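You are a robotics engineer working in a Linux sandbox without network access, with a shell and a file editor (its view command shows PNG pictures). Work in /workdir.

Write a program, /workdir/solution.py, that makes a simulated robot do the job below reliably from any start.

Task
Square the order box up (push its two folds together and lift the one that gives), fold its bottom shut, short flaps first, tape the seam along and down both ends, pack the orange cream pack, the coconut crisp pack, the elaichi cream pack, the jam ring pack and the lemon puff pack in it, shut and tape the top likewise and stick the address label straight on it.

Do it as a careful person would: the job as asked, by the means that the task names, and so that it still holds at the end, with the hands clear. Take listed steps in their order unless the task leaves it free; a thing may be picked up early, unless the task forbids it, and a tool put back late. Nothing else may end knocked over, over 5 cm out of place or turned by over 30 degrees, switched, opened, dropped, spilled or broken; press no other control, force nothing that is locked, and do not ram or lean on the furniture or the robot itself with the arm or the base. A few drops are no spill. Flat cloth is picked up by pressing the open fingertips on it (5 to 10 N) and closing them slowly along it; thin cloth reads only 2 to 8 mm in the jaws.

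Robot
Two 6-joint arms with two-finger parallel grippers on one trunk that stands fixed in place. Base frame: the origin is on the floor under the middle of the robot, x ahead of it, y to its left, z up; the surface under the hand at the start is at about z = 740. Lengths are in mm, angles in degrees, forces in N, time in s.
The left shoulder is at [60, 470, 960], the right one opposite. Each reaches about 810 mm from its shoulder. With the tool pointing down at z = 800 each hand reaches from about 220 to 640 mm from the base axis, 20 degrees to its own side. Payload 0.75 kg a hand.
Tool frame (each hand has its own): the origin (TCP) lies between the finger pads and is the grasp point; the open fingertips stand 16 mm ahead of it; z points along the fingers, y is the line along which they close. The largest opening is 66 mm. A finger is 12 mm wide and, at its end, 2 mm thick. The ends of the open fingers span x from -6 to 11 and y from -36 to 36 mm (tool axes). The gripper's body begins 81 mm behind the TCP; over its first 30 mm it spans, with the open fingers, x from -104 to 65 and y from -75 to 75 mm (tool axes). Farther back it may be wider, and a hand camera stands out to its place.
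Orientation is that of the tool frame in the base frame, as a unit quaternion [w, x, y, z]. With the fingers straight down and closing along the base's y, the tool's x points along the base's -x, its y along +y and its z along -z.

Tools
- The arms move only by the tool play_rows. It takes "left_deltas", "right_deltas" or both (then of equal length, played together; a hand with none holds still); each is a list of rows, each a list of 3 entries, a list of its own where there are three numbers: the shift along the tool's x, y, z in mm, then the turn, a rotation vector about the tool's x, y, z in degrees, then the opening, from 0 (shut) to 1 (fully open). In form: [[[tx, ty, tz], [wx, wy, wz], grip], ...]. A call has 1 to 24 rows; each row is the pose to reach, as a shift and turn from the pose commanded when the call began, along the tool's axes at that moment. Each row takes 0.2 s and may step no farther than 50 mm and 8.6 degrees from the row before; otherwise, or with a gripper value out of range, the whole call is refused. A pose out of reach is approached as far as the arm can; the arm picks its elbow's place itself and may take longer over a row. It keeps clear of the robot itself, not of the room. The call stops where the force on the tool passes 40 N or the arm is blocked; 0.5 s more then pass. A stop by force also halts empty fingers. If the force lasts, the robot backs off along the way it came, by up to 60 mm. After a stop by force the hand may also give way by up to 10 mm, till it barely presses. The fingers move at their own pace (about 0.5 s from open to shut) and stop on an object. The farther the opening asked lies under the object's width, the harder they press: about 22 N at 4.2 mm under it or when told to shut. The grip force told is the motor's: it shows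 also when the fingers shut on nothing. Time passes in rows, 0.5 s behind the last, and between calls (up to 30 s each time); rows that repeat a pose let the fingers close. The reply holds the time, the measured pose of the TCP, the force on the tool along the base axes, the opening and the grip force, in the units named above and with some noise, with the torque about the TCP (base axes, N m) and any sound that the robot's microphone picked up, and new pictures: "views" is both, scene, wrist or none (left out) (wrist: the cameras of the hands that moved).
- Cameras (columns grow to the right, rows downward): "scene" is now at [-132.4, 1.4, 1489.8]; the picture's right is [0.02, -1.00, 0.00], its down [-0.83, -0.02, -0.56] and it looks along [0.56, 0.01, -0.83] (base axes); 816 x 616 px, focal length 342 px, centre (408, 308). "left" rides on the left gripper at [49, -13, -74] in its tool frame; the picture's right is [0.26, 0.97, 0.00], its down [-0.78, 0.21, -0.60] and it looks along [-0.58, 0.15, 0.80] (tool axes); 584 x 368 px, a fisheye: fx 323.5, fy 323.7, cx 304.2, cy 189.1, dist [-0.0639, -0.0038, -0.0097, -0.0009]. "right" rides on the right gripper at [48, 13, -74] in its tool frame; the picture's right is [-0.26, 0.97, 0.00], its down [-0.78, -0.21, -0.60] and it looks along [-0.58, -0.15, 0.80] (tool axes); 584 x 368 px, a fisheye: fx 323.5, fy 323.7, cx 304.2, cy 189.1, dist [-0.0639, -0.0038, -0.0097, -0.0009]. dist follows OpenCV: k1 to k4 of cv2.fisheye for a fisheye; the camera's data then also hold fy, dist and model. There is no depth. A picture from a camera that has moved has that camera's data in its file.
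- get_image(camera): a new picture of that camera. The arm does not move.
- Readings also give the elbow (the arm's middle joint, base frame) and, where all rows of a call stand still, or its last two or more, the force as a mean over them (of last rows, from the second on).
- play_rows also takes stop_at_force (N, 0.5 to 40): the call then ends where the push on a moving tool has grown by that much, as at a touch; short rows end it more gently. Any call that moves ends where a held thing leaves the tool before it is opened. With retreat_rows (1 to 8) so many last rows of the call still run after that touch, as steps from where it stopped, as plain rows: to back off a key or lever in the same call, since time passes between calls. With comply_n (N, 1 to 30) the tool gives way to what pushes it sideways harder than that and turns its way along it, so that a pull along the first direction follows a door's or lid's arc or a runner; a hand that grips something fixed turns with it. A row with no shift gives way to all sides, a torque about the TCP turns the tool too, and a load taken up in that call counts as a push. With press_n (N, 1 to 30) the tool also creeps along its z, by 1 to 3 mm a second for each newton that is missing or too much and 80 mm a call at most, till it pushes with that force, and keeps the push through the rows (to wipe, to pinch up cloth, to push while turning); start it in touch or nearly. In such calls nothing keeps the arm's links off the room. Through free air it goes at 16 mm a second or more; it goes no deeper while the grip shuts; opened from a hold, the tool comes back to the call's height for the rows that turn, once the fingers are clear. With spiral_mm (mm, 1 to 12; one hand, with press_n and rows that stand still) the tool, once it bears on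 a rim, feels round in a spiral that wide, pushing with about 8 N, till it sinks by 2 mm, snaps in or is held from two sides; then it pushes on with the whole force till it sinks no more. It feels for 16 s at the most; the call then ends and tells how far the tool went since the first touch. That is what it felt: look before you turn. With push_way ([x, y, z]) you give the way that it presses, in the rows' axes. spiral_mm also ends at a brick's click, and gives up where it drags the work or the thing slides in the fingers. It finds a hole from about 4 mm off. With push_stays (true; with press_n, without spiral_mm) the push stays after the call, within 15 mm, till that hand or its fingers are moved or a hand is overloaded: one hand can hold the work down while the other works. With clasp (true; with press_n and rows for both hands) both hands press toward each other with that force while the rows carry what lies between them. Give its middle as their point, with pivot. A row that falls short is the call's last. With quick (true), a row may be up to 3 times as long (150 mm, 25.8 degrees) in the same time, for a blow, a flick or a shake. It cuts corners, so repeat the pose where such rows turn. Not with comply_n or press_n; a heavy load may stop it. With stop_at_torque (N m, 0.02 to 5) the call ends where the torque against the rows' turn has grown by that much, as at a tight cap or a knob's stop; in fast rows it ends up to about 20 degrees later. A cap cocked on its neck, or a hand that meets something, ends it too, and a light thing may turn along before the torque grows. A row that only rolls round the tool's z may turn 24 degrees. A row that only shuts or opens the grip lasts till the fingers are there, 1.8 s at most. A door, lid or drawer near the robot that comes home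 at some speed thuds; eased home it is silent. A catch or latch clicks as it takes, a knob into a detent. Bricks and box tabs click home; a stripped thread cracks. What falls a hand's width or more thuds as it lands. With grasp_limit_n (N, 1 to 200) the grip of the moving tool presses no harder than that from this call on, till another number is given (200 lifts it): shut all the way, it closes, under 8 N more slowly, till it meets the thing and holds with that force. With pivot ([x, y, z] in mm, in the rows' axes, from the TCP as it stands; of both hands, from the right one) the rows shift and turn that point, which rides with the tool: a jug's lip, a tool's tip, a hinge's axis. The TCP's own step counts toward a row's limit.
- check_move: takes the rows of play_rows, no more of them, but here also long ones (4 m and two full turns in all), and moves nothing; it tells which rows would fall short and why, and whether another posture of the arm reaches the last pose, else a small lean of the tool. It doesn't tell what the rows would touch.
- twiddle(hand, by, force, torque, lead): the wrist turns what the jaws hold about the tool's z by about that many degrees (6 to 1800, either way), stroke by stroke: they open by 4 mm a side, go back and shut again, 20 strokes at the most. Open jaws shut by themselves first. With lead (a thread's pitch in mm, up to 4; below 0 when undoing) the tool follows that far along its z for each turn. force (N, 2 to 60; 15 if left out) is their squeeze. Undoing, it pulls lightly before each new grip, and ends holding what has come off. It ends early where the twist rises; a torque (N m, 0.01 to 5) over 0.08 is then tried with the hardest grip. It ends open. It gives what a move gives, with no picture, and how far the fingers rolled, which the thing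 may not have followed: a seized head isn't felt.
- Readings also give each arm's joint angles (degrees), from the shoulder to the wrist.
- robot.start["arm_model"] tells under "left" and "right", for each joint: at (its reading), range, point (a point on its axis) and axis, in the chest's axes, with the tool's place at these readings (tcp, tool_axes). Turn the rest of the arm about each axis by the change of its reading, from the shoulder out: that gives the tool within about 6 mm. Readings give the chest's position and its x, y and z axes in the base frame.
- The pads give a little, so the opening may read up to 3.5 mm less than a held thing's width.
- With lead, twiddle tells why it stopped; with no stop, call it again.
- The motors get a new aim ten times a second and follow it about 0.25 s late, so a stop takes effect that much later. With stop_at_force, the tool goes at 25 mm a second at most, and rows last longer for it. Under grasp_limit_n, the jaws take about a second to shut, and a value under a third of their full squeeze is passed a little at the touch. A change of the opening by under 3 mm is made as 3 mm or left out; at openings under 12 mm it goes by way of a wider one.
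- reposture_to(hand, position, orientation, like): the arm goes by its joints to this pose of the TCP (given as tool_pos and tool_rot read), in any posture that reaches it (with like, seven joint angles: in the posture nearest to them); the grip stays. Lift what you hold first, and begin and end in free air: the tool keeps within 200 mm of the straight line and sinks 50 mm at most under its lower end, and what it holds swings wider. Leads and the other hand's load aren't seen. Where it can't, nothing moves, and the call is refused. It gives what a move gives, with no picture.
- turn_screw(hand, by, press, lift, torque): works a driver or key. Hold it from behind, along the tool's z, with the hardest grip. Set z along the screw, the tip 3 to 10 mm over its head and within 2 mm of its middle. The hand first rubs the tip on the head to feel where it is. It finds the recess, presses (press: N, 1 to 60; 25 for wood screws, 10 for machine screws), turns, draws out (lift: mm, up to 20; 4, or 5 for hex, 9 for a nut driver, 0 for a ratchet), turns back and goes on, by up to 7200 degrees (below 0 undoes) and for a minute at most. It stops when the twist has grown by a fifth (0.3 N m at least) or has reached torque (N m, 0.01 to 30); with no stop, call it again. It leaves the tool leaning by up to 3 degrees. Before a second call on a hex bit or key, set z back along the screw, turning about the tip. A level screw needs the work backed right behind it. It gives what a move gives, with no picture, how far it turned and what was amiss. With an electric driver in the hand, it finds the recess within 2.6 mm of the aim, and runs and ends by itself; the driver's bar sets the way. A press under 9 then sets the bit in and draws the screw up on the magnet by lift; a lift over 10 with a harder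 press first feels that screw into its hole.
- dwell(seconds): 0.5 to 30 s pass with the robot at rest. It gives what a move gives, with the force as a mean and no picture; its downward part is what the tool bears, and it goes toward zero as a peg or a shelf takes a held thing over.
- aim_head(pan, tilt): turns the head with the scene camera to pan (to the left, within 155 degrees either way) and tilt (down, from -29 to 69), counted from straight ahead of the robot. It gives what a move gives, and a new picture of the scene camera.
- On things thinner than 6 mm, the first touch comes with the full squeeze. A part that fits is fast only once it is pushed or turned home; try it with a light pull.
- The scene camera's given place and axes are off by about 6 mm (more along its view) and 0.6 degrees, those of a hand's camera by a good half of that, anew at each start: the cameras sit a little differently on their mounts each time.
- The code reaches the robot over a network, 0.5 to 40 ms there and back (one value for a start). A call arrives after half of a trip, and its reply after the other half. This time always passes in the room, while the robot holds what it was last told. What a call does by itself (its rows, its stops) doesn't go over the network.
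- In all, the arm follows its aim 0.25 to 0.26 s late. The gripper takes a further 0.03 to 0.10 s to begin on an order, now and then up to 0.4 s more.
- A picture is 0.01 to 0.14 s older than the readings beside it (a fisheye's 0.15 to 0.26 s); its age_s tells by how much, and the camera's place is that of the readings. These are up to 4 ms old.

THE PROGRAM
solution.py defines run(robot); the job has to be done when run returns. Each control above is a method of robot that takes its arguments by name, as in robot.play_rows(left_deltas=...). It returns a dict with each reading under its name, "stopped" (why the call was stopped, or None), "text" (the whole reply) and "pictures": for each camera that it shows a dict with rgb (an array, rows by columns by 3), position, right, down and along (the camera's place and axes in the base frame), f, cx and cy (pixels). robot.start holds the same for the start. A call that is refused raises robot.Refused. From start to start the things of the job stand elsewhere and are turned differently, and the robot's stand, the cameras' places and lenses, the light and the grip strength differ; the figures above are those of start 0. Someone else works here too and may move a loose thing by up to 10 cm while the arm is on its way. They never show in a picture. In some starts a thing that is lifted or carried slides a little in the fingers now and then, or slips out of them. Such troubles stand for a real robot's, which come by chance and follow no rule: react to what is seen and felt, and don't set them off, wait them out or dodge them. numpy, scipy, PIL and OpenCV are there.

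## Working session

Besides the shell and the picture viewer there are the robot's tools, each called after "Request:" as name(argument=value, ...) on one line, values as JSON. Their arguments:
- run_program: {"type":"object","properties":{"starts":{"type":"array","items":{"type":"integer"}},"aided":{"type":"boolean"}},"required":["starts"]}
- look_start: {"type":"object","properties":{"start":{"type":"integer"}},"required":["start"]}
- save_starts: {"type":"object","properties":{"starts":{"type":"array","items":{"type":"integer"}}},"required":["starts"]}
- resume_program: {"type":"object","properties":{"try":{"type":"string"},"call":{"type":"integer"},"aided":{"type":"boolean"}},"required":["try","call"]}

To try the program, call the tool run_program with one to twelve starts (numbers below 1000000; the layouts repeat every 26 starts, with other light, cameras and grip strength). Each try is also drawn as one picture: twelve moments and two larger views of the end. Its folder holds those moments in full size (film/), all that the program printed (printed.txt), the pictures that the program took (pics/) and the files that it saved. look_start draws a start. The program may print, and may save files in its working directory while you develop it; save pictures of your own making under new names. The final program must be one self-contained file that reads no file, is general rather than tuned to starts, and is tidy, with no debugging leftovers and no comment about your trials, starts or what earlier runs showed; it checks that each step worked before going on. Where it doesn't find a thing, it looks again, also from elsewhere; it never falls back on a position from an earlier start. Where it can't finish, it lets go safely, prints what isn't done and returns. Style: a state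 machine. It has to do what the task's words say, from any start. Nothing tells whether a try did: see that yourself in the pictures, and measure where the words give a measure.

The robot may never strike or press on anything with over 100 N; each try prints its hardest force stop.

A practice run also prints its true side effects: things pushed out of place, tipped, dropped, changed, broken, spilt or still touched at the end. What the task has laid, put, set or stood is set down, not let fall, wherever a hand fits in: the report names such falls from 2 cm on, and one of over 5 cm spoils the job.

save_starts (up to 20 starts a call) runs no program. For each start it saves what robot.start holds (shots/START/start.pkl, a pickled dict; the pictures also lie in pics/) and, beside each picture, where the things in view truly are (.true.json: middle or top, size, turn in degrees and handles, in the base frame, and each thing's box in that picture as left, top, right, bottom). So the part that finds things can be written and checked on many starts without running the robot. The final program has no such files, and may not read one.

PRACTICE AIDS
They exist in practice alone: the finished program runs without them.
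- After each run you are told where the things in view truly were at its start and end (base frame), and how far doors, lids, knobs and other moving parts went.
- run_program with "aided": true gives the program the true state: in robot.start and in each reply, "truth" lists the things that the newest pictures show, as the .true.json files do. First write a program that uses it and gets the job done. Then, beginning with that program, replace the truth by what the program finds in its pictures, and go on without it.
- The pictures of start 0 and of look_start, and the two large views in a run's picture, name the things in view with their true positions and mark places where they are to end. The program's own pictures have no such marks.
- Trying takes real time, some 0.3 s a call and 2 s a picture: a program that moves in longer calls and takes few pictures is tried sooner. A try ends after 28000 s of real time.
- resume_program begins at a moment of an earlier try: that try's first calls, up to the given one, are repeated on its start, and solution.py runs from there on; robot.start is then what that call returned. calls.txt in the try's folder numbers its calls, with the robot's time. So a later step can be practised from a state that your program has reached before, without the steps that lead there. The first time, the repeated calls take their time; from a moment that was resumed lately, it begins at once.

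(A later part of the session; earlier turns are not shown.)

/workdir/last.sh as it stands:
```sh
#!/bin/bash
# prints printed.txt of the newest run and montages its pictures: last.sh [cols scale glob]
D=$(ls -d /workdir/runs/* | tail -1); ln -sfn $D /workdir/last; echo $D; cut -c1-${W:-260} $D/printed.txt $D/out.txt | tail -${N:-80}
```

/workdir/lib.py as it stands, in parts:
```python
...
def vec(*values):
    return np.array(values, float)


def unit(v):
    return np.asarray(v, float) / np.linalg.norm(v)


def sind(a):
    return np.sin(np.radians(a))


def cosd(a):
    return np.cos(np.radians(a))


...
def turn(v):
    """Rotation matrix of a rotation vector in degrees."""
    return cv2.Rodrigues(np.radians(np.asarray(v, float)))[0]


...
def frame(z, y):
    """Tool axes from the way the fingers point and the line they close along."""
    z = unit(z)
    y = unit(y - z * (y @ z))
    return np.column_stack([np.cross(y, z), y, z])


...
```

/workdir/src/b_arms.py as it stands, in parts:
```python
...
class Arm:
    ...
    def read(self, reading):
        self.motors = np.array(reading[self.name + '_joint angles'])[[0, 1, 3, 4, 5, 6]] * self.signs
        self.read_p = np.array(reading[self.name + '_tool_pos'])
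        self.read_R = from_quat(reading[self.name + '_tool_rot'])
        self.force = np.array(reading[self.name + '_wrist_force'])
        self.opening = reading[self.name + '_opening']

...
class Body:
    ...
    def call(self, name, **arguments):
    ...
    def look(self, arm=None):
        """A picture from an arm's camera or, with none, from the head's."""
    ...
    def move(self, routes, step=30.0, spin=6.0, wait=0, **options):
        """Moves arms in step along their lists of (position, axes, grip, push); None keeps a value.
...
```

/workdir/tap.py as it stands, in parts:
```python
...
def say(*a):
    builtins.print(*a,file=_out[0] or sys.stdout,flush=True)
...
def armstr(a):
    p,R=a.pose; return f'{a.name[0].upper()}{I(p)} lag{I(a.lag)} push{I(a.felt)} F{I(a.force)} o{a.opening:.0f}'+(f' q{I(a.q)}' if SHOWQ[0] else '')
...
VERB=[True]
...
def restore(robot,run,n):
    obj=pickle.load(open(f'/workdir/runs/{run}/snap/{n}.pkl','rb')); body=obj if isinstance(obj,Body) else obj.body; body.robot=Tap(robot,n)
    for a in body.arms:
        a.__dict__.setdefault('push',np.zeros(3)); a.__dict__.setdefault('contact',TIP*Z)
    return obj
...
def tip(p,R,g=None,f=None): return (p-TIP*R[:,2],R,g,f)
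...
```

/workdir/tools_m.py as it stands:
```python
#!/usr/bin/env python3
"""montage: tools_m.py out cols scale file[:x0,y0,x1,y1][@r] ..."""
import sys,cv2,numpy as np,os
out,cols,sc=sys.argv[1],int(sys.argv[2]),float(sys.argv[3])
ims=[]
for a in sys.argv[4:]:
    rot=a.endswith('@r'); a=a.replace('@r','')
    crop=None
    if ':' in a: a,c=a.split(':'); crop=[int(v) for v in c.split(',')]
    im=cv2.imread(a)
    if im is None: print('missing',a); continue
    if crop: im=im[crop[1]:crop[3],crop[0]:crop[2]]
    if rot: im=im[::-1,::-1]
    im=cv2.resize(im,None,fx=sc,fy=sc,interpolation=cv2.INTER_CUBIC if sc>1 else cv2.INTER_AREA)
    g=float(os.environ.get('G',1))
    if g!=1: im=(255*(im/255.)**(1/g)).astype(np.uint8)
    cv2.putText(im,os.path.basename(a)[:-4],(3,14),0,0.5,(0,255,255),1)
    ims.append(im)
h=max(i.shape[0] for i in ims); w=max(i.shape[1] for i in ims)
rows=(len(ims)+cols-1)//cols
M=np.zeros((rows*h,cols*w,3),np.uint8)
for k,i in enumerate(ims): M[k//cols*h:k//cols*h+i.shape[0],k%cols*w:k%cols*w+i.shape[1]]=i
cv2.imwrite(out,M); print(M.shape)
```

Request:
resume_program(try="020_start1", call=63, aided=true)

```text
start 1: the program ran to its end; ended at 113 s after 23 calls; force stops 0; side effects: order box left is still touched; order box right is still touched; picture: runs/023_start1/film.png
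truly, at the start (base frame, mm): order box middle [421.0, 104.0, 742.0], turned -84.0 degrees; orange cream pack middle [313.0, 355.0, 766.0], turned -84.0 degrees; order box inside top [374.0, 99.0, 833.0], turned -84.0 degrees; coconut crisp pack middle [376.0, 367.0, 766.0], turned -87.0 degrees; elaichi cream pack middle [440.0, 367.0, 766.0], turned -83.0 degrees; jam ring pack middle [503.0, 379.0, 766.0], turned -86.0 degrees; lemon puff pack middle [568.0, 379.0, 766.0], turned -84.0 degrees; address label middle [637.0, -190.0, 815.0], turned -90.0 degrees; order box back bottom flap middle [340.0, -85.0, 752.0], turned to 0.0 degrees (shut 90.0, open 0.0); order box back wall middle [438.0, -75.0, 752.0], turned to 178.0 degrees (shut 90.0, open 0.0); order box front bottom flap middle [322.0, 94.0, 742.0], turned to 0.0 degrees (shut 90.0, open 0.0); order box left bottom flap middle [322.0, 135.0, 749.0], turned to 0.0 degrees (shut 90.0, open 0.0); order box left wall middle [417.0, 144.0, 749.0], turned to 2.0 degrees (shut 90.0, open 0.0); order tray middle [440.0, 370.0, 746.0], turned -85.0 degrees; order box back top flap middle [537.0, -65.0, 752.0], turned to 0.0 degrees (shut 90.0, open 0.0); order box front top flap middle [519.0, 114.0, 742.0], turned to 0.0 degrees (shut 90.0, open 0.0)
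truly, at the end (base frame, mm): order box middle [416.0, -39.0, 764.0], turned -88.0 degrees; orange cream pack middle [313.0, 355.0, 766.0], turned -84.0 degrees; order box inside top [368.0, -25.0, 854.0], turned -88.0 degrees; coconut crisp pack middle [376.0, 367.0, 766.0], turned -87.0 degrees; elaichi cream pack middle [440.0, 367.0, 766.0], turned -83.0 degrees; jam ring pack middle [503.0, 379.0, 766.0], turned -86.0 degrees; lemon puff pack middle [568.0, 379.0, 766.0], turned -84.0 degrees; address label middle [637.0, -190.0, 815.0], turned -90.0 degrees; order box right wall middle [422.0, -226.0, 855.0], turned to 40.3 degrees (shut 90.0, open 0.0); order box left wall middle [413.0, 33.0, 814.0], turned to 40.3 degrees (shut 90.0, open 0.0); order box right top flap middle [517.0, -222.0, 855.0], turned to 0.0 degrees (shut 90.0, open 0.0); order box right bottom flap middle [327.0, -229.0, 855.0], turned to -0.0 degrees (shut 90.0, open 0.0); order box left bottom flap middle [318.0, 30.0, 814.0], turned to 0.0 degrees (shut 90.0, open 0.0); order box back wall middle [420.0, -153.0, 905.0], turned to 139.7 degrees (shut 90.0, open 0.0); order box left top flap middle [508.0, 37.0, 814.0], turned to 0.0 degrees (shut 90.0, open 0.0); red tape gun middle [421.0, -334.0, 769.0], turned -9.0 degrees
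truly, parts that move: order box back bottom flap turns from 90 (shut) to 0 (open) degrees: 0 at the start, 0 to 0 on the way, 0 at the end; order box back wall turns from 90 (shut) to 0 (open) degrees: 178 at the start, 112.9 to 178 on the way, 139.7 at the end; order box front bottom flap turns from 90 (shut) to 0 (open) degrees: 0 at the start, 0 to 0.9 on the way, 0.9 at the end; order box left bottom flap turns from 90 (shut) to 0 (open) degrees: 0 at the start, 0 to 0 on the way, 0 at the end; order box left wall turns from 90 (shut) to 0 (open) degrees: 2 at the start, 2 to 67.1 on the way, 40.3 at the end; order box back top flap turns from 90 (shut) to 0 (open) degrees: 0 at the start, 0 to 0 on the way, 0 at the end; order box front top flap turns from 90 (shut) to 0 (open) degrees: 0 at the start, 0 to 0.7 on the way, 0.7 at the end; order box left top flap turns from 90 (shut) to 0 (open) degrees: 0 at the start, 0 to 0 on the way, 0 at the end
```

```bash
cd /workdir && ./last.sh; ls last/p last
```

```text
/workdir/runs/023_start1
67 L(409 234 759) lag(0 1 0) push(1 -6 -2) F(-3 6 2) o53 R(425 -224 759) lag(0 -2 0) push(0 6 0) F(-1 -7 2) o53 2.0 None None
68 L(409 234 759) lag(0 1 0) push(1 -6 0) F(-2 8 0) o53 R(426 -224 768) lag(1 -1 0) push(0 6 0) F(1 -6 -3) o53 2.0 None None
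70 L(410 234 759) lag(1 1 0) push(0 -9 0) F(-1 11 0) o53 R(426 -224 767) lag(1 -1 -1) push(-2 9 1) F(1 -9 -3) o53 2.0 None None
72 L(410 234 759) lag(1 0 0) push(-1 -11 2) F(-1 13 -1) o53 R(427 -223 769) lag(2 -1 1) push(-1 12 0) F(2 -12 -2) o53 4.3 None None
73 L(410 234 759) lag(1 0 0) push(-1 -11 2) F(-1 12 0) o53 R(426 -222 783) lag(1 -1 -1) push(-2 12 1) F(0 -13 -1) o53 8.8 None None
74 L(410 234 759) lag(1 0 0) push(-1 -7 3) F(0 8 0) o53 R(425 -216 813) lag(1 -1 0) push(0 8 -1) F(4 -6 -1) o53 19.0 None None
75 L(409 238 758) lag(0 0 -1) push(-2 -3 5) F(3 3 -4) o53 R(424 -187 866) lag(0 0 0) push(0 5 -1) F(0 -4 -2) o53 39.2 None None
76 L(410 239 760) lag(1 -3 1) push(-1 -1 3) F(2 1 -5) o53 R(421 -142 905) lag(-1 1 1) push(1 4 -2) F(0 -3 -1) o53 60.8 None None
77 L(412 98 761) lag(-2 -4 3) push(1 -3 0) F(-2 4 -1) o53 R(423 -252 915) lag(-3 4 -1) push(0 1 0) F(3 0 -1) o53 67.1 None None
78 L(413 108 755) lag(0 1 0) push(2 -5 0) F(0 5 -1) o53 R(426 -201 924) lag(2 -5 -2) push(0 5 -1) F(-3 -6 2) o53 51.6 None None
81 L(411 107 754) lag(-3 -1 0) push(1 -1 -1) F(-1 0 0) o53 R(427 -286 902) lag(-1 -1 0) push(1 1 -1) F(1 -1 0) o53 40.0 [414.0, -39.0, 764.0] 10
82 L(411 107 754) lag(-2 -1 0) push(0 -3 2) F(-1 3 1) o53 R(425 -199 924) lag(1 -3 -2) push(-1 4 -1) F(-2 -6 2) o53 49.8 [415.0, -34.0, 789.0] 21
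83 L(422 119 754) lag(8 11 -1) push(1 -10 1) F(0 11 3) o53 R(442 -185 918) lag(19 -30 -3) push(1 17 -5) F(-2 -18 7) o53 52.8 [421.0, -24.0, 788.0] 20
84 L(411 107 754) lag(-2 -1 0) push(1 0 0) F(1 1 2) o53 R(427 -286 903) lag(0 -1 1) push(1 1 -1) F(0 0 1) o53 40.3 [416.0, -39.0, 764.0] 10
last:
calls.txt
film
film.png
log.pkl
out.txt
p
pics
printed.txt
snap
solution.py

last/p:
065_scene.pkl
065_scene.png
080_scene.pkl
080_scene.png
086_scene.pkl
086_scene.png
```

```bash
cd /workdir && ./tools_m.py tmp/m.png 2 1.5 last/p/080_scene.png:200,130,640,400 last/p/086_scene.png:200,130,640,400; ls last/film
```

```text
(405, 1320, 3)
00_76s.png
01_80s.png
02_85s.png
03_85s.png
04_91s.png
05_98s.png
06_101s.png
07_107s.png
08_113s.png
09_113s.png
10_113s.png
11_113s.png
```

View /workdir/runs/023_start1/film.png

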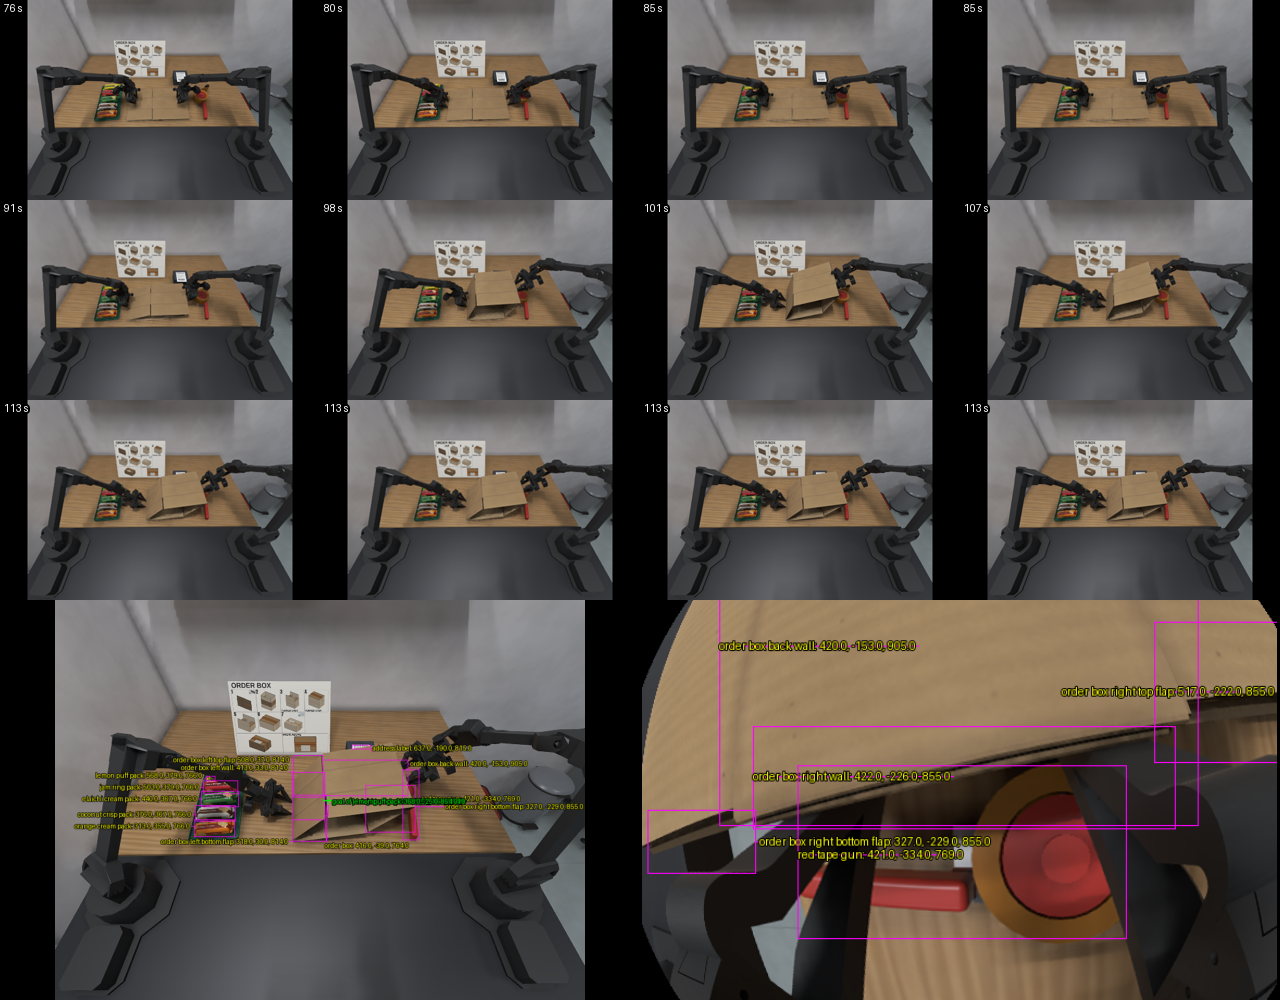

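```bash
cd /workdir && cat > solution.py <<'E'
import sys; sys.path.insert(0,'/workdir')
from tap import *
def run(robot):
    b=restore(robot,'020_start1',63); L,R=b.arms; O=np.zeros(3); VERB[0]=False
    def both(*W,**k): b.move({L:[w[0] for w in W],R:[w[1] for w in W]},**k)
    def show(t=''):
        n=b.robot.now; say(b.robot.n,t,armstr(L),armstr(R),[n[k]['now'] for k in('left wall','right wall') if k in n][:1],n.get('order box',{}).get('centre'),n.get('order box',{}).get('tilt'))
    c,yaw=vec(414,95,740),2; ex,ey,_=turn(Z*yaw).T
    RL=lambda a: frame(-Z*cosd(a)-ey*sind(a),-ex); RR=lambda a: frame(-Z*cosd(a)+ey*sind(a),ex)
    def at(th,f,s=0,aL=0,aR=0,dz=0,out=0):
        p=c+ey*(130-s); d=-ey*(260+180*cosd(th))+Z*176*(sind(th)-sind(2)); u=unit(d); k=8+4*sind(th)+out
        return tip(p+ey*k+Z*3,RL(aL),.8,ey*(u@ey)*f),tip(p+d-ey*k+Z*(3+dz),RR(aR),.8,-u*f)
    def sweep(a0,a1,**k):
        n=int(max(abs(a1[0]-a0[0])/3,abs(a1[2]-a0[2])/10))+2; both(*[at(*v) for v in np.linspace(a0,a1,n)[1:]],**k); show(a1[:2])
    both(at(2,0,out=10),step=10); both(at(2,0),at(2,5),step=5); both(at(2,15),at(5,15),wait=2); show()
    K=[(5,15,0,0,0,0),(10,12,0,0,0,0),(20,7,0,0,0,0),(40,4,0,10,0,-3),(55,4,0,15,0,-6),(55,4,140,15,0,-6),(70,4,140,30,0,-8),(80,4,140,40,-5,-8),(90,4,140,46,-10,-8)]
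    for k0,k1 in zip(K,K[1:]): sweep(k0,k1)
    b.look(); show()
    k=K[-1]
    for k1 in((80,2,140,46,-5,-8),(70,1,140,46,0,-8),(60,0,140,46,0,-8),(50,0,140,46,0,-8),(90,4,140,46,-10,-8),(97,4,140,46,-15,-8),(104,4,140,46,-20,-8),(90,2,140,46,-10,-8),(80,1,140,46,-5,-8),(70,0,140,46,0,-8),(55,0,140,46,0,-8)):
        sweep(k,k1); k=k1
    b.call('dwell',seconds=10); show()
E
```

```text
(no output)
```

Request:
resume_program(try="020_start1", call=63, aided=true)

```text
start 1: the program ran to its end; ended at 127 s after 25 calls; force stops 0; side effects: order box left is still touched; order box right is still touched; picture: runs/024_start1/film.png
truly, at the start (base frame, mm): order box middle [421.0, 104.0, 742.0], turned -84.0 degrees; orange cream pack middle [313.0, 355.0, 766.0], turned -84.0 degrees; order box inside top [374.0, 99.0, 833.0], turned -84.0 degrees; coconut crisp pack middle [376.0, 367.0, 766.0], turned -87.0 degrees; elaichi cream pack middle [440.0, 367.0, 766.0], turned -83.0 degrees; jam ring pack middle [503.0, 379.0, 766.0], turned -86.0 degrees; lemon puff pack middle [568.0, 379.0, 766.0], turned -84.0 degrees; address label middle [637.0, -190.0, 815.0], turned -90.0 degrees; order box back bottom flap middle [340.0, -85.0, 752.0], turned to 0.0 degrees (shut 90.0, open 0.0); order box back wall middle [438.0, -75.0, 752.0], turned to 178.0 degrees (shut 90.0, open 0.0); order box front bottom flap middle [322.0, 94.0, 742.0], turned to 0.0 degrees (shut 90.0, open 0.0); order box left bottom flap middle [322.0, 135.0, 749.0], turned to 0.0 degrees (shut 90.0, open 0.0); order box left wall middle [417.0, 144.0, 749.0], turned to 2.0 degrees (shut 90.0, open 0.0); order tray middle [440.0, 370.0, 746.0], turned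 -85.0 degrees; order box back top flap middle [537.0, -65.0, 752.0], turned to 0.0 degrees (shut 90.0, open 0.0); order box front top flap middle [519.0, 114.0, 742.0], turned to 0.0 degrees (shut 90.0, open 0.0)
truly, at the end (base frame, mm): order box middle [419.0, -38.0, 744.0], turned -88.0 degrees; orange cream pack middle [313.0, 355.0, 766.0], turned -84.0 degrees; coconut crisp pack middle [376.0, 367.0, 766.0], turned -87.0 degrees; elaichi cream pack middle [440.0, 367.0, 766.0], turned -83.0 degrees; jam ring pack middle [503.0, 379.0, 766.0], turned -86.0 degrees; lemon puff pack middle [568.0, 379.0, 766.0], turned -84.0 degrees; address label middle [637.0, -190.0, 815.0], turned -90.0 degrees; order box left wall middle [417.0, 37.0, 821.0], turned to 53.0 degrees (shut 90.0, open 0.0); red tape gun middle [421.0, -334.0, 769.0], turned -9.0 degrees; order box left bottom flap middle [322.0, 34.0, 821.0], turned to 0.0 degrees (shut 90.0, open 0.0); order box right top flap middle [520.0, -222.0, 813.0], turned to -0.0 degrees (shut 90.0, open 0.0); order box right bottom flap middle [330.0, -228.0, 813.0], turned to -0.0 degrees (shut 90.0, open 0.0); order box left top flap middle [512.0, 40.0, 821.0], turned to 0.0 degrees (shut 90.0, open 0.0); order box back wall middle [423.0, -149.0, 890.0], turned to 127.0 degrees (shut 90.0, open 0.0); order box back top flap middle [521.0, -146.0, 890.0], turned to 0.0 degrees (shut 90.0, open 0.0); order box back bottom flap middle [324.0, -153.0, 890.0], turned to 0.0 degrees (shut 90.0, open 0.0)
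truly, parts that move: order box back bottom flap turns from 90 (shut) to 0 (open) degrees: 0 at the start, 0 to 0 on the way, 0 at the end; order box back wall turns from 90 (shut) to 0 (open) degrees: 178 at the start, 72.2 to 178 on the way, 127 at the end; order box front bottom flap turns from 90 (shut) to 0 (open) degrees: 0 at the start, 0 to 1.3 on the way, 1.3 at the end; order box left bottom flap turns from 90 (shut) to 0 (open) degrees: 0 at the start, 0 to 0 on the way, 0 at the end; order box left wall turns from 90 (shut) to 0 (open) degrees: 2 at the start, 2 to 107.8 on the way, 53 at the end; order box back top flap turns from 90 (shut) to 0 (open) degrees: 0 at the start, 0 to 0 on the way, 0 at the end; order box front top flap turns from 90 (shut) to 0 (open) degrees: 0 at the start, 0 to 0.1 on the way, 0.1 at the end; order box left top flap turns from 90 (shut) to 0 (open) degrees: 0 at the start, 0 to 0 on the way, 0 at the end
```

```bash
cd /workdir && ./last.sh; ls last/p
```

```text
/workdir/runs/024_start1
66  L(410 234 759) lag(1 0 0) push(0 -14 1) F(-2 18 0) o53 R(426 -224 768) lag(1 -1 0) push(-1 15 0) F(2 -17 -2) o53 [4.9] None None
67 (10, 12) L(410 233 759) lag(1 0 0) push(0 -11 1) F(0 12 -1) o53 R(426 -222 783) lag(1 -2 0) push(-2 12 1) F(0 -12 -2) o53 [9.6] None None
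68 (20, 7) L(410 233 759) lag(1 -1 0) push(-1 -6 1) F(1 6 2) o53 R(426 -218 812) lag(2 -5 -1) push(-1 8 0) F(1 -7 -2) o53 [13.7] None None
69 (40, 4) L(412 246 757) lag(3 8 -2) push(-1 -7 2) F(3 6 -3) o53 R(432 -197 862) lag(9 -14 -1) push(-1 9 -2) F(-1 -9 -1) o53 [13.8] None None
70 (55, 4) L(409 243 757) lag(0 3 -2) push(0 -4 3) F(2 4 -4) o53 R(426 -155 892) lag(4 -5 1) push(1 7 -3) F(-3 -8 3) o53 [50.9] None None
71 (55, 4) L(415 106 756) lag(2 5 -2) push(1 -6 0) F(-4 9 0) o53 R(429 -291 894) lag(2 -2 3) push(0 4 -4) F(4 -3 3) o53 [51.8] None None
72 (70, 4) L(415 107 755) lag(1 2 -2) push(-1 -3 3) F(1 3 -3) o53 R(430 -255 915) lag(4 -7 5) push(1 7 -8) F(-3 -9 9) o53 [66.9] None None
73 (80, 4) L(414 109 754) lag(1 1 -1) push(0 -4 1) F(1 3 -1) o53 R(429 -218 927) lag(4 -2 9) push(0 5 -11) F(-2 -6 13) o53 [79.6] None None
74 (90, 4) L(413 109 754) lag(-1 0 0) push(0 -3 0) F(1 3 0) o53 R(427 -181 932) lag(3 3 12) push(-2 2 -12) F(0 -4 14) o53 [91.8] None None
76  L(413 109 753) lag(-1 0 -1) push(0 -3 1) F(0 3 1) o53 R(427 -181 932) lag(3 3 12) push(-2 2 -12) F(0 -3 14) o53 [91.8] [420.0, -39.0, 746.0] 2
77 (80, 2) L(412 109 753) lag(-1 0 -1) push(0 -2 0) F(1 1 -1) o53 R(428 -217 927) lag(3 -1 9) push(0 3 -9) F(4 0 8) o53 [80.2] [420.0, -39.0, 746.0] 2
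78 (70, 1) L(412 109 753) lag(-2 1 -1) push(1 -2 0) F(1 1 0) o53 R(430 -251 916) lag(4 -3 5) push(1 2 -6) F(4 0 4) o53 [68.7] [420.0, -39.0, 745.0] 1
79 (60, 0) L(412 110 753) lag(-1 2 -2) push(1 -1 0) F(-1 1 2) o53 R(429 -279 899) lag(2 -3 2) push(0 2 -3) F(4 0 1) o53 [57.9] [419.0, -38.0, 745.0] 1
80 (50, 0) L(412 110 753) lag(-1 2 -2) push(2 -2 -1) F(-3 2 2) o53 R(428 -301 882) lag(1 0 2) push(0 0 -2) F(1 -1 0) o53 [48.7] [419.0, -38.0, 744.0] 1
81 (90, 4) L(414 111 752) lag(0 2 -2) push(0 -4 1) F(1 1 0) o53 R(427 -182 932) lag(3 3 11) push(-1 3 -11) F(-1 -4 15) o53 [90.8] [421.0, -37.0, 745.0] 2
82 (97, 4) L(414 111 752) lag(0 2 -2) push(0 -4 1) F(1 2 0) o53 R(424 -155 932) lag(1 6 13) push(-1 1 -13) F(1 -2 15) o53 [99.3] [421.0, -37.0, 746.0] 2
83 (104, 4) L(413 110 752) lag(0 2 -2) push(0 -4 1) F(0 3 0) o53 R(421 -129 928) lag(-1 9 13) push(-3 -2 -12) F(1 0 15) o53 [107.8] [420.0, -38.0, 747.0] 2
84 (90, 2) L(412 109 752) lag(-2 1 -2) push(0 -2 1) F(2 2 1) o53 R(425 -181 932) lag(1 3 11) push(1 2 -12) F(4 2 10) o53 [91.4] [419.0, -38.0, 746.0] 2
85 (80, 1) L(412 109 752) lag(-2 1 -2) push(0 -1 1) F(0 0 0) o53 R(427 -217 927) lag(2 -1 9) push(1 3 -9) F(4 -1 7) o53 [79.9] [419.0, -38.0, 745.0] 2
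86 (70, 0) L(412 109 752) lag(-2 1 -2) push(1 -1 0) F(-1 1 2) o53 R(429 -252 915) lag(3 -3 5) push(1 2 -6) F(3 0 4) o53 [68.3] [419.0, -38.0, 745.0] 1
87 (55, 0) L(412 110 752) lag(-2 2 -2) push(2 -2 -1) F(-2 3 2) o53 R(429 -291 890) lag(1 -2 1) push(0 1 -2) F(4 0 0) o53 [53.1] [419.0, -38.0, 744.0] 1
88  L(412 109 752) lag(-1 1 -2) push(1 -2 0) F(-2 3 2) o53 R(428 -292 890) lag(0 -3 1) push(1 2 -2) F(2 1 -1) o53 [53.0] [419.0, -38.0, 744.0] 1
076_scene.pkl
076_scene.png
```

View /workdir/runs/024_start1/film.png

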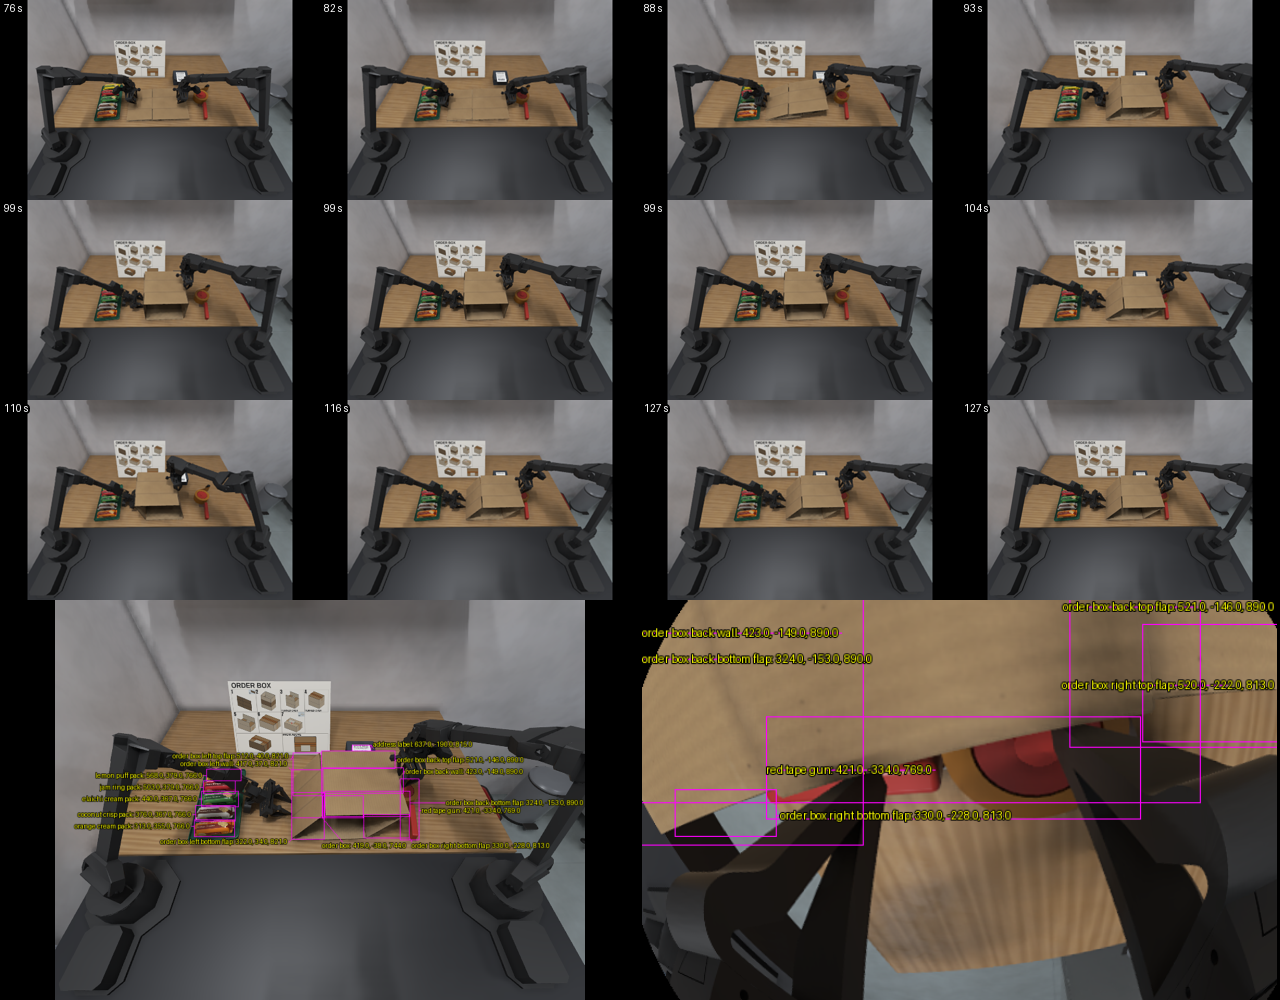

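```bash
cd /workdir && cat > solution.py <<'E'
import sys; sys.path.insert(0,'/workdir')
from tap import *
def run(robot):
    b=restore(robot,'024_start1',76); L,R=b.arms; O=np.zeros(3); VERB[0]=False
    def both(*W,**k): b.move({L:[w[0] for w in W],R:[w[1] for w in W]},**k)
    def ang():
        n=b.robot.now; return [n[k]['now'] for k in('left wall','right wall') if k in n][0]
    def show(t=''):
        n=b.robot.now; say(b.robot.n,t,armstr(L),armstr(R),ang(),n.get('order box',{}).get('centre'),n.get('order box',{}).get('tilt'))
    c,yaw=vec(414,95,740),2; ex,ey,_=turn(Z*yaw).T
    RL=lambda a: frame(-Z*cosd(a)-ey*sind(a),-ex); RR=lambda a: frame(-Z*cosd(a)+ey*sind(a),ex)
    def at(th,f,aR=0,up=0,out=0):
        p=c+ey*(130-140); d=-ey*(260+180*cosd(th))+Z*180*sind(th); u=unit(d)
        return tip(p+ey*12+Z*3,RL(46),.8,ey*(u@ey)*f),tip(p+d-ey*(6+out)+Z*(2+up),RR(aR),.8,-u*f)
    def sweep(a0,a1,**k):
        n=int(abs(a1[0]-a0[0])/3)+2; both(*[at(*v) for v in np.linspace(a0,a1,n)[1:]],**k); show(a1[:2])
    th=90
    for top,hold in((90,0),(105,0),(108,10)):
        sweep((th,4,0),(top,4,-15))
        if hold: b.call('dwell',seconds=hold); show('held')
        sweep((top,4,-15,0,0),(top,0,-15,8,25))
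        for lo in(80,70,60,50):
            both(at(lo,0,0,8,20)); show(f'free {lo}')
            if ang()>lo: break
        b.call('dwell',seconds=5); show('5s'); th=ang()
        b.look(); show()
        both(at(th,0,0,8,20),at(th,0,0,0,3),at(th,4,0,0,0),step=8)
E
```

```text
(no output)
```

Request:
resume_program(try="024_start1", call=76, aided=true)

```text
start 1: the program ran to its end; ended at 166 s after 33 calls; force stops 0; side effects: order box right is still touched; order box back is still touched; order box left is still touched; picture: runs/025_start1/film.png
truly, at the start (base frame, mm): order box middle [421.0, 104.0, 742.0], turned -84.0 degrees; orange cream pack middle [313.0, 355.0, 766.0], turned -84.0 degrees; order box inside top [374.0, 99.0, 833.0], turned -84.0 degrees; coconut crisp pack middle [376.0, 367.0, 766.0], turned -87.0 degrees; elaichi cream pack middle [440.0, 367.0, 766.0], turned -83.0 degrees; jam ring pack middle [503.0, 379.0, 766.0], turned -86.0 degrees; lemon puff pack middle [568.0, 379.0, 766.0], turned -84.0 degrees; address label middle [637.0, -190.0, 815.0], turned -90.0 degrees; order box back bottom flap middle [340.0, -85.0, 752.0], turned to 0.0 degrees (shut 90.0, open 0.0); order box back wall middle [438.0, -75.0, 752.0], turned to 178.0 degrees (shut 90.0, open 0.0); order box front bottom flap middle [322.0, 94.0, 742.0], turned to 0.0 degrees (shut 90.0, open 0.0); order box left bottom flap middle [322.0, 135.0, 749.0], turned to 0.0 degrees (shut 90.0, open 0.0); order box left wall middle [417.0, 144.0, 749.0], turned to 2.0 degrees (shut 90.0, open 0.0); order tray middle [440.0, 370.0, 746.0], turned -85.0 degrees; order box back top flap middle [537.0, -65.0, 752.0], turned to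 0.0 degrees (shut 90.0, open 0.0); order box front top flap middle [519.0, 114.0, 742.0], turned to 0.0 degrees (shut 90.0, open 0.0)
truly, at the end (base frame, mm): order box middle [422.0, -39.0, 742.0], turned -88.0 degrees; orange cream pack middle [313.0, 355.0, 766.0], turned -84.0 degrees; coconut crisp pack middle [376.0, 367.0, 766.0], turned -87.0 degrees; elaichi cream pack middle [440.0, 367.0, 766.0], turned -83.0 degrees; jam ring pack middle [503.0, 379.0, 766.0], turned -86.0 degrees; address label middle [637.0, -190.0, 815.0], turned -90.0 degrees; order box left wall middle [419.0, 34.0, 814.0], turned to 49.7 degrees (shut 90.0, open 0.0); order box left bottom flap middle [324.0, 30.0, 814.0], turned to 0.0 degrees (shut 90.0, open 0.0); red tape gun middle [421.0, -334.0, 769.0], turned -9.0 degrees; order box back wall middle [426.0, -156.0, 883.0], turned to 130.3 degrees (shut 90.0, open 0.0); order box left top flap middle [514.0, 37.0, 814.0], turned to 0.0 degrees (shut 90.0, open 0.0); order box right bottom flap middle [334.0, -232.0, 811.0], turned to -0.0 degrees (shut 90.0, open 0.0); order box right top flap middle [523.0, -225.0, 811.0], turned to -0.0 degrees (shut 90.0, open 0.0); order box back bottom flap middle [327.0, -159.0, 883.0], turned to 0.0 degrees (shut 90.0, open 0.0); order box back top flap middle [525.0, -152.0, 883.0], turned to 0.0 degrees (shut 90.0, open 0.0); order box front bottom flap middle [323.0, -43.0, 742.0], turned to 0.3 degrees (shut 90.0, open 0.0)
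truly, parts that move: order box back bottom flap turns from 90 (shut) to 0 (open) degrees: 0 at the start, 0 to 0 on the way, 0 at the end; order box back wall turns from 90 (shut) to 0 (open) degrees: 178 at the start, 67.8 to 178 on the way, 130.3 at the end; order box front bottom flap turns from 90 (shut) to 0 (open) degrees: 0 at the start, 0 to 0.3 on the way, 0.3 at the end; order box left bottom flap turns from 90 (shut) to 0 (open) degrees: 0 at the start, 0 to 0 on the way, 0 at the end; order box left wall turns from 90 (shut) to 0 (open) degrees: 2 at the start, 2 to 112.2 on the way, 49.7 at the end; order box back top flap turns from 90 (shut) to 0 (open) degrees: 0 at the start, 0 to 0 on the way, 0 at the end; order box front top flap turns from 90 (shut) to 0 (open) degrees: 0 at the start, 0 to 0.1 on the way, 0.1 at the end; order box left top flap turns from 90 (shut) to 0 (open) degrees: 0 at the start, 0 to 0 on the way, 0 at the end
```

```bash
cd /workdir && ./last.sh; ls last/p
```

```text
/workdir/runs/025_start1
77 (90, 4) L(409 106 753) lag(-4 -3 -1) push(0 -2 2) F(0 0 0) o53 R(419 -172 935) lag(-4 5 -2) push(0 1 1) F(-2 -4 -1) o53 95.0 [414.0, -42.0, 747.0] 1
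78 (90, 0) L(413 110 753) lag(-1 1 -1) push(0 -1 0) F(1 0 0) o53 R(426 -203 945) lag(1 -1 0) push(-1 0 1) F(4 3 0) o53 81.3 [419.0, -38.0, 750.0] 0
79 free 80 L(413 110 753) lag(-1 1 -1) push(0 -1 0) F(0 0 2) o53 R(426 -233 944) lag(1 -1 1) push(0 0 0) F(4 2 -1) o53 26.6 [420.0, -39.0, 742.0] 0
80 free 70 L(413 110 753) lag(-1 1 -1) push(0 -1 0) F(0 0 2) o53 R(427 -262 935) lag(1 1 0) push(-1 -1 1) F(4 2 1) o53 26.6 [420.0, -39.0, 742.0] 0
81 free 60 L(412 110 752) lag(-1 1 -2) push(0 -1 0) F(1 0 0) o53 R(428 -290 922) lag(0 0 0) push(-1 -1 1) F(3 1 0) o53 26.6 [420.0, -39.0, 742.0] 0
82 free 50 L(412 110 753) lag(-1 2 -2) push(0 -1 0) F(0 0 0) o53 R(428 -316 905) lag(0 0 1) push(0 0 -1) F(3 1 0) o53 26.6 [420.0, -39.0, 742.0] 0
83 5s L(412 110 752) lag(-1 2 -2) push(1 -1 0) F(0 1 2) o53 R(427 -317 905) lag(-1 0 1) push(2 1 -2) F(-1 1 -2) o53 26.6 [420.0, -39.0, 742.0] 0
85  L(412 110 752) lag(-1 2 -2) push(1 -1 0) F(2 0 2) o53 R(427 -317 905) lag(-1 0 1) push(2 1 -2) F(-1 1 -1) o53 26.6 [420.0, -39.0, 742.0] 0
88 (105, 4) L(411 109 752) lag(-3 0 -2) push(1 -4 0) F(-1 2 3) o53 R(420 -126 934) lag(-2 5 3) push(-1 1 -4) F(-2 -3 5) o53 107.3 [419.0, -44.0, 742.0] 0
89 (105, 0) L(411 108 753) lag(-3 0 -1) push(0 0 1) F(1 0 1) o53 R(423 -156 941) lag(0 -1 1) push(0 0 -1) F(2 4 1) o53 97.4 [420.0, -44.0, 742.0] 0
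90 free 80 L(411 108 752) lag(-3 0 -2) push(0 0 1) F(1 0 1) o53 R(426 -233 944) lag(1 -1 0) push(0 0 0) F(4 2 -1) o53 45.2 [420.0, -43.0, 742.0] 0
91 free 70 L(411 108 752) lag(-3 0 -2) push(0 1 1) F(0 0 1) o53 R(426 -263 935) lag(0 0 0) push(0 0 1) F(4 2 0) o53 33.8 [420.0, -43.0, 742.0] 0
92 free 60 L(411 108 752) lag(-3 0 -2) push(0 1 1) F(0 0 2) o53 R(427 -291 922) lag(-1 -1 0) push(0 0 1) F(4 2 0) o53 33.8 [420.0, -43.0, 742.0] 0
93 free 50 L(411 108 752) lag(-3 0 -2) push(0 1 1) F(1 0 2) o53 R(427 -316 904) lag(-1 1 0) push(1 0 0) F(4 2 1) o53 33.8 [420.0, -43.0, 742.0] 0
94 5s L(411 108 752) lag(-3 0 -2) push(0 0 1) F(0 -2 3) o53 R(427 -316 904) lag(-1 0 0) push(1 0 1) F(3 1 0) o53 33.8 [420.0, -43.0, 742.0] 0
96  L(411 108 752) lag(-3 0 -2) push(0 0 1) F(1 -2 2) o53 R(427 -316 904) lag(-1 0 0) push(1 0 0) F(2 0 -1) o53 33.8 [420.0, -43.0, 742.0] 0
99 (108, 4) L(411 109 752) lag(-3 0 -2) push(0 -2 2) F(-1 4 1) o53 R(421 -121 931) lag(-1 0 2) push(1 4 -4) F(-3 -7 5) o53 111.3 [421.0, -50.0, 743.0] 1
100 held L(411 109 752) lag(-3 0 -2) push(0 -3 1) F(-1 4 2) o53 R(421 -121 930) lag(0 1 1) push(0 3 -3) F(-2 -5 4) o53 112.2 [421.0, -52.0, 743.0] 1
101 (108, 0) L(411 109 752) lag(-3 0 -2) push(0 0 1) F(0 0 2) o53 R(422 -147 938) lag(0 -1 1) push(1 1 -1) F(2 4 2) o53 102.8 [421.0, -52.0, 742.0] 0
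102 free 80 L(411 109 752) lag(-3 0 -2) push(0 0 1) F(0 0 2) o53 R(426 -233 943) lag(0 -1 0) push(-1 0 1) F(4 1 0) o53 64.1 [421.0, -52.0, 742.0] 0
103 free 70 L(411 109 753) lag(-3 0 -2) push(0 0 1) F(0 0 2) o53 R(427 -262 935) lag(0 0 -1) push(-1 -1 1) F(4 2 0) o53 50.7 [421.0, -52.0, 742.0] 0
104 free 60 L(411 109 753) lag(-3 0 -2) push(0 0 1) F(0 0 3) o53 R(427 -291 922) lag(0 -1 0) push(0 1 -1) F(4 1 0) o53 50.7 [421.0, -52.0, 742.0] 0
105 free 50 L(411 109 753) lag(-3 0 -2) push(0 0 1) F(0 0 2) o53 R(428 -317 904) lag(0 -1 0) push(-1 0 1) F(3 2 1) o53 50.7 [421.0, -52.0, 742.0] 0
106 5s L(411 109 753) lag(-3 0 -2) push(1 0 0) F(-1 0 4) o53 R(428 -317 904) lag(-1 -1 0) push(0 1 0) F(3 1 -1) o53 50.7 [421.0, -52.0, 742.0] 0
108  L(411 109 753) lag(-3 0 -2) push(1 0 0) F(0 0 3) o53 R(428 -318 904) lag(-1 -1 0) push(0 1 0) F(2 1 0) o53 50.7 [421.0, -52.0, 742.0] 0
076_scene.png
085_scene.pkl
085_scene.png
096_scene.pkl
096_scene.png
108_scene.pkl
108_scene.png
```

```bash
cd /workdir && python - <<'E'
s=open('solution.py').read()
s=s.replace("((90,0),(105,0),(108,10))","((105,1),(105,2),(105,4))")
s=s.replace("if hold: b.call('dwell',seconds=hold); show('held')","for _ in range(hold): b.call('dwell',seconds=30)\n        show('held')")
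s=s.replace("(80,70,60,50)","(95,85,75,65,55)")
s=s.replace("b.call('dwell',seconds=5); show('5s'); th=ang()","b.call('dwell',seconds=5); show('5s'); b.call('dwell',seconds=20); show('25s'); th=ang()")
s=s.replace("        b.look(); show()\n","")
open('solution.py','w').write(s)
E
```

```text
(no output)
```

Request:
resume_program(try="024_start1", call=76, aided=true)

```text
start 1: the program ran to its end; ended at 427 s after 37 calls; force stops 0; side effects: order box right is still touched; order box left is still touched; picture: runs/026_start1/film.png
truly, at the start (base frame, mm): order box middle [421.0, 104.0, 742.0], turned -84.0 degrees; orange cream pack middle [313.0, 355.0, 766.0], turned -84.0 degrees; order box inside top [374.0, 99.0, 833.0], turned -84.0 degrees; coconut crisp pack middle [376.0, 367.0, 766.0], turned -87.0 degrees; elaichi cream pack middle [440.0, 367.0, 766.0], turned -83.0 degrees; jam ring pack middle [503.0, 379.0, 766.0], turned -86.0 degrees; lemon puff pack middle [568.0, 379.0, 766.0], turned -84.0 degrees; address label middle [637.0, -190.0, 815.0], turned -90.0 degrees; order box back bottom flap middle [340.0, -85.0, 752.0], turned to 0.0 degrees (shut 90.0, open 0.0); order box back wall middle [438.0, -75.0, 752.0], turned to 178.0 degrees (shut 90.0, open 0.0); order box front bottom flap middle [322.0, 94.0, 742.0], turned to 0.0 degrees (shut 90.0, open 0.0); order box left bottom flap middle [322.0, 135.0, 749.0], turned to 0.0 degrees (shut 90.0, open 0.0); order box left wall middle [417.0, 144.0, 749.0], turned to 2.0 degrees (shut 90.0, open 0.0); order tray middle [440.0, 370.0, 746.0], turned -85.0 degrees; order box back top flap middle [537.0, -65.0, 752.0], turned to 0.0 degrees (shut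 90.0, open 0.0); order box front top flap middle [519.0, 114.0, 742.0], turned to 0.0 degrees (shut 90.0, open 0.0)
truly, at the end (base frame, mm): order box middle [419.0, -38.0, 742.0], turned -88.0 degrees; orange cream pack middle [313.0, 355.0, 766.0], turned -84.0 degrees; coconut crisp pack middle [376.0, 367.0, 766.0], turned -87.0 degrees; elaichi cream pack middle [440.0, 367.0, 766.0], turned -83.0 degrees; jam ring pack middle [503.0, 379.0, 766.0], turned -86.0 degrees; address label middle [637.0, -190.0, 815.0], turned -90.0 degrees; order box left wall middle [416.0, 33.0, 811.0], turned to 47.5 degrees (shut 90.0, open 0.0); red tape gun middle [421.0, -334.0, 769.0], turned -9.0 degrees; order box left bottom flap middle [321.0, 29.0, 811.0], turned to -0.0 degrees (shut 90.0, open 0.0); order box left top flap middle [511.0, 36.0, 811.0], turned to -0.0 degrees (shut 90.0, open 0.0); order box back wall middle [423.0, -159.0, 878.0], turned to 132.5 degrees (shut 90.0, open 0.0); order box right bottom flap middle [331.0, -233.0, 809.0], turned to 0.0 degrees (shut 90.0, open 0.0); order box right top flap middle [521.0, -227.0, 809.0], turned to 0.0 degrees (shut 90.0, open 0.0); order box back bottom flap middle [324.0, -163.0, 878.0], turned to 0.0 degrees (shut 90.0, open 0.0); order box back top flap middle [522.0, -156.0, 878.0], turned to 0.0 degrees (shut 90.0, open 0.0); order box front bottom flap middle [320.0, -42.0, 742.0], turned to 0.4 degrees (shut 90.0, open 0.0)
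truly, parts that move: order box back bottom flap turns from 90 (shut) to 0 (open) degrees: 0 at the start, 0 to 0 on the way, 0 at the end; order box back wall turns from 90 (shut) to 0 (open) degrees: 178 at the start, 70.8 to 178 on the way, 132.5 at the end; order box front bottom flap turns from 90 (shut) to 0 (open) degrees: 0 at the start, 0 to 0.6 on the way, 0.4 at the end; order box left bottom flap turns from 90 (shut) to 0 (open) degrees: 0 at the start, 0 to 0 on the way, -0 at the end; order box left wall turns from 90 (shut) to 0 (open) degrees: 2 at the start, 2 to 109.2 on the way, 47.5 at the end; order box back top flap turns from 90 (shut) to 0 (open) degrees: 0 at the start, 0 to 0 on the way, 0 at the end; order box front top flap turns from 90 (shut) to 0 (open) degrees: 0 at the start, 0 to 0 on the way, 0 at the end; order box right wall turns from 90 (shut) to 0 (open) degrees: 91.8 at the start, 46.7 to 109.2 on the way, 47.5 at the end
```

```bash
cd /workdir; ./last.sh | sed 's/L(.*o53 R/R/'
```

```text
/workdir/runs/026_start1
77 (105, 4) R(421 -130 928) lag(-1 0 -3) push(0 3 1) F(-3 -6 0) o53 108.0 [417.0, -40.0, 747.0] 2
78 held R(421 -129 928) lag(-1 1 -3) push(-1 2 0) F(0 -4 -1) o53 108.4 [418.0, -40.0, 747.0] 2
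79 (105, 0) R(423 -156 939) lag(1 -1 0) push(0 1 0) F(5 4 0) o53 98.4 [419.0, -40.0, 745.0] 2
80 free 95 R(424 -186 946) lag(0 -1 1) push(0 1 -1) F(4 3 0) o53 61.9 [419.0, -40.0, 744.0] 1
81 free 85 R(425 -216 946) lag(0 0 1) push(0 0 0) F(3 2 0) o53 46.7 [420.0, -42.0, 742.0] 0
82 free 75 R(426 -247 940) lag(0 1 0) push(-1 -1 1) F(3 2 0) o53 46.7 [420.0, -42.0, 742.0] 0
83 free 65 R(427 -276 930) lag(0 1 1) push(-1 -1 0) F(4 3 1) o53 46.7 [420.0, -42.0, 742.0] 0
84 free 55 R(428 -303 914) lag(0 1 1) push(0 0 0) F(4 2 0) o53 46.7 [420.0, -42.0, 742.0] 0
85 5s R(427 -304 914) lag(-1 0 0) push(0 0 0) F(4 1 0) o53 46.7 [420.0, -42.0, 742.0] 0
86 25s R(427 -304 915) lag(-1 0 2) push(3 1 -3) F(2 0 0) o53 46.7 [420.0, -42.0, 742.0] 0
88 (105, 4) R(419 -126 934) lag(-3 4 3) push(0 1 -4) F(-2 -6 5) o53 107.7 [420.0, -44.0, 742.0] 0
90 held R(419 -125 933) lag(-3 5 2) push(-1 0 -4) F(1 -1 4) o53 109.2 [419.0, -47.0, 742.0] 0
91 (105, 0) R(424 -156 941) lag(1 -1 1) push(0 0 -1) F(5 4 2) o53 98.2 [420.0, -47.0, 742.0] 0
92 free 95 R(424 -186 946) lag(1 -1 1) push(0 0 -1) F(4 4 1) o53 66.2 [421.0, -46.0, 742.0] 0
93 free 85 R(425 -216 946) lag(0 0 0) push(0 0 0) F(4 3 0) o53 47.5 [421.0, -46.0, 742.0] 0
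94 free 75 R(426 -248 941) lag(0 0 1) push(0 0 0) F(2 3 -1) o53 47.5 [421.0, -46.0, 742.0] 0
95 free 65 R(427 -277 929) lag(0 0 0) push(-1 0 1) F(4 2 0) o53 47.5 [421.0, -46.0, 742.0] 0
96 free 55 R(428 -304 914) lag(0 0 0) push(1 0 -1) F(4 2 -1) o53 47.5 [421.0, -46.0, 742.0] 0
97 5s R(427 -305 914) lag(-1 -1 1) push(1 1 -1) F(2 2 -1) o53 47.5 [421.0, -46.0, 742.0] 0
98 25s R(427 -304 915) lag(-1 0 2) push(3 2 -3) F(1 1 0) o53 47.5 [421.0, -46.0, 742.0] 0
100 (105, 4) R(419 -125 935) lag(-3 5 3) push(-1 1 -4) F(-2 -3 4) o53 107.3 [420.0, -43.0, 742.0] 0
104 held R(419 -124 934) lag(-3 6 2) push(-1 0 -4) F(1 0 6) o53 108.2 [419.0, -45.0, 742.0] 0
105 (105, 0) R(422 -155 941) lag(-1 0 1) push(1 0 -1) F(4 5 1) o53 97.8 [419.0, -45.0, 742.0] 0
106 free 95 R(425 -185 945) lag(1 0 0) push(-1 -1 1) F(3 4 1) o53 67.9 [419.0, -44.0, 742.0] 0
107 free 85 R(425 -216 946) lag(0 0 0) push(-1 0 0) F(4 3 -1) o53 47.5 [419.0, -44.0, 742.0] 0
108 free 75 R(426 -248 940) lag(0 0 1) push(0 0 0) F(4 2 0) o53 47.5 [419.0, -44.0, 742.0] 0
109 free 65 R(428 -277 929) lag(1 0 0) push(-1 0 0) F(3 2 -1) o53 47.5 [419.0, -44.0, 742.0] 0
110 free 55 R(428 -303 913) lag(0 1 -1) push(-1 0 1) F(4 2 0) o53 47.5 [419.0, -44.0, 742.0] 0
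111 5s R(427 -304 913) lag(-1 0 0) push(0 0 2) F(3 2 0) o53 47.5 [419.0, -44.0, 742.0] 0
112 25s R(427 -304 915) lag(-1 0 1) push(1 0 -1) F(1 1 0) o53 47.5 [419.0, -44.0, 742.0] 0
```

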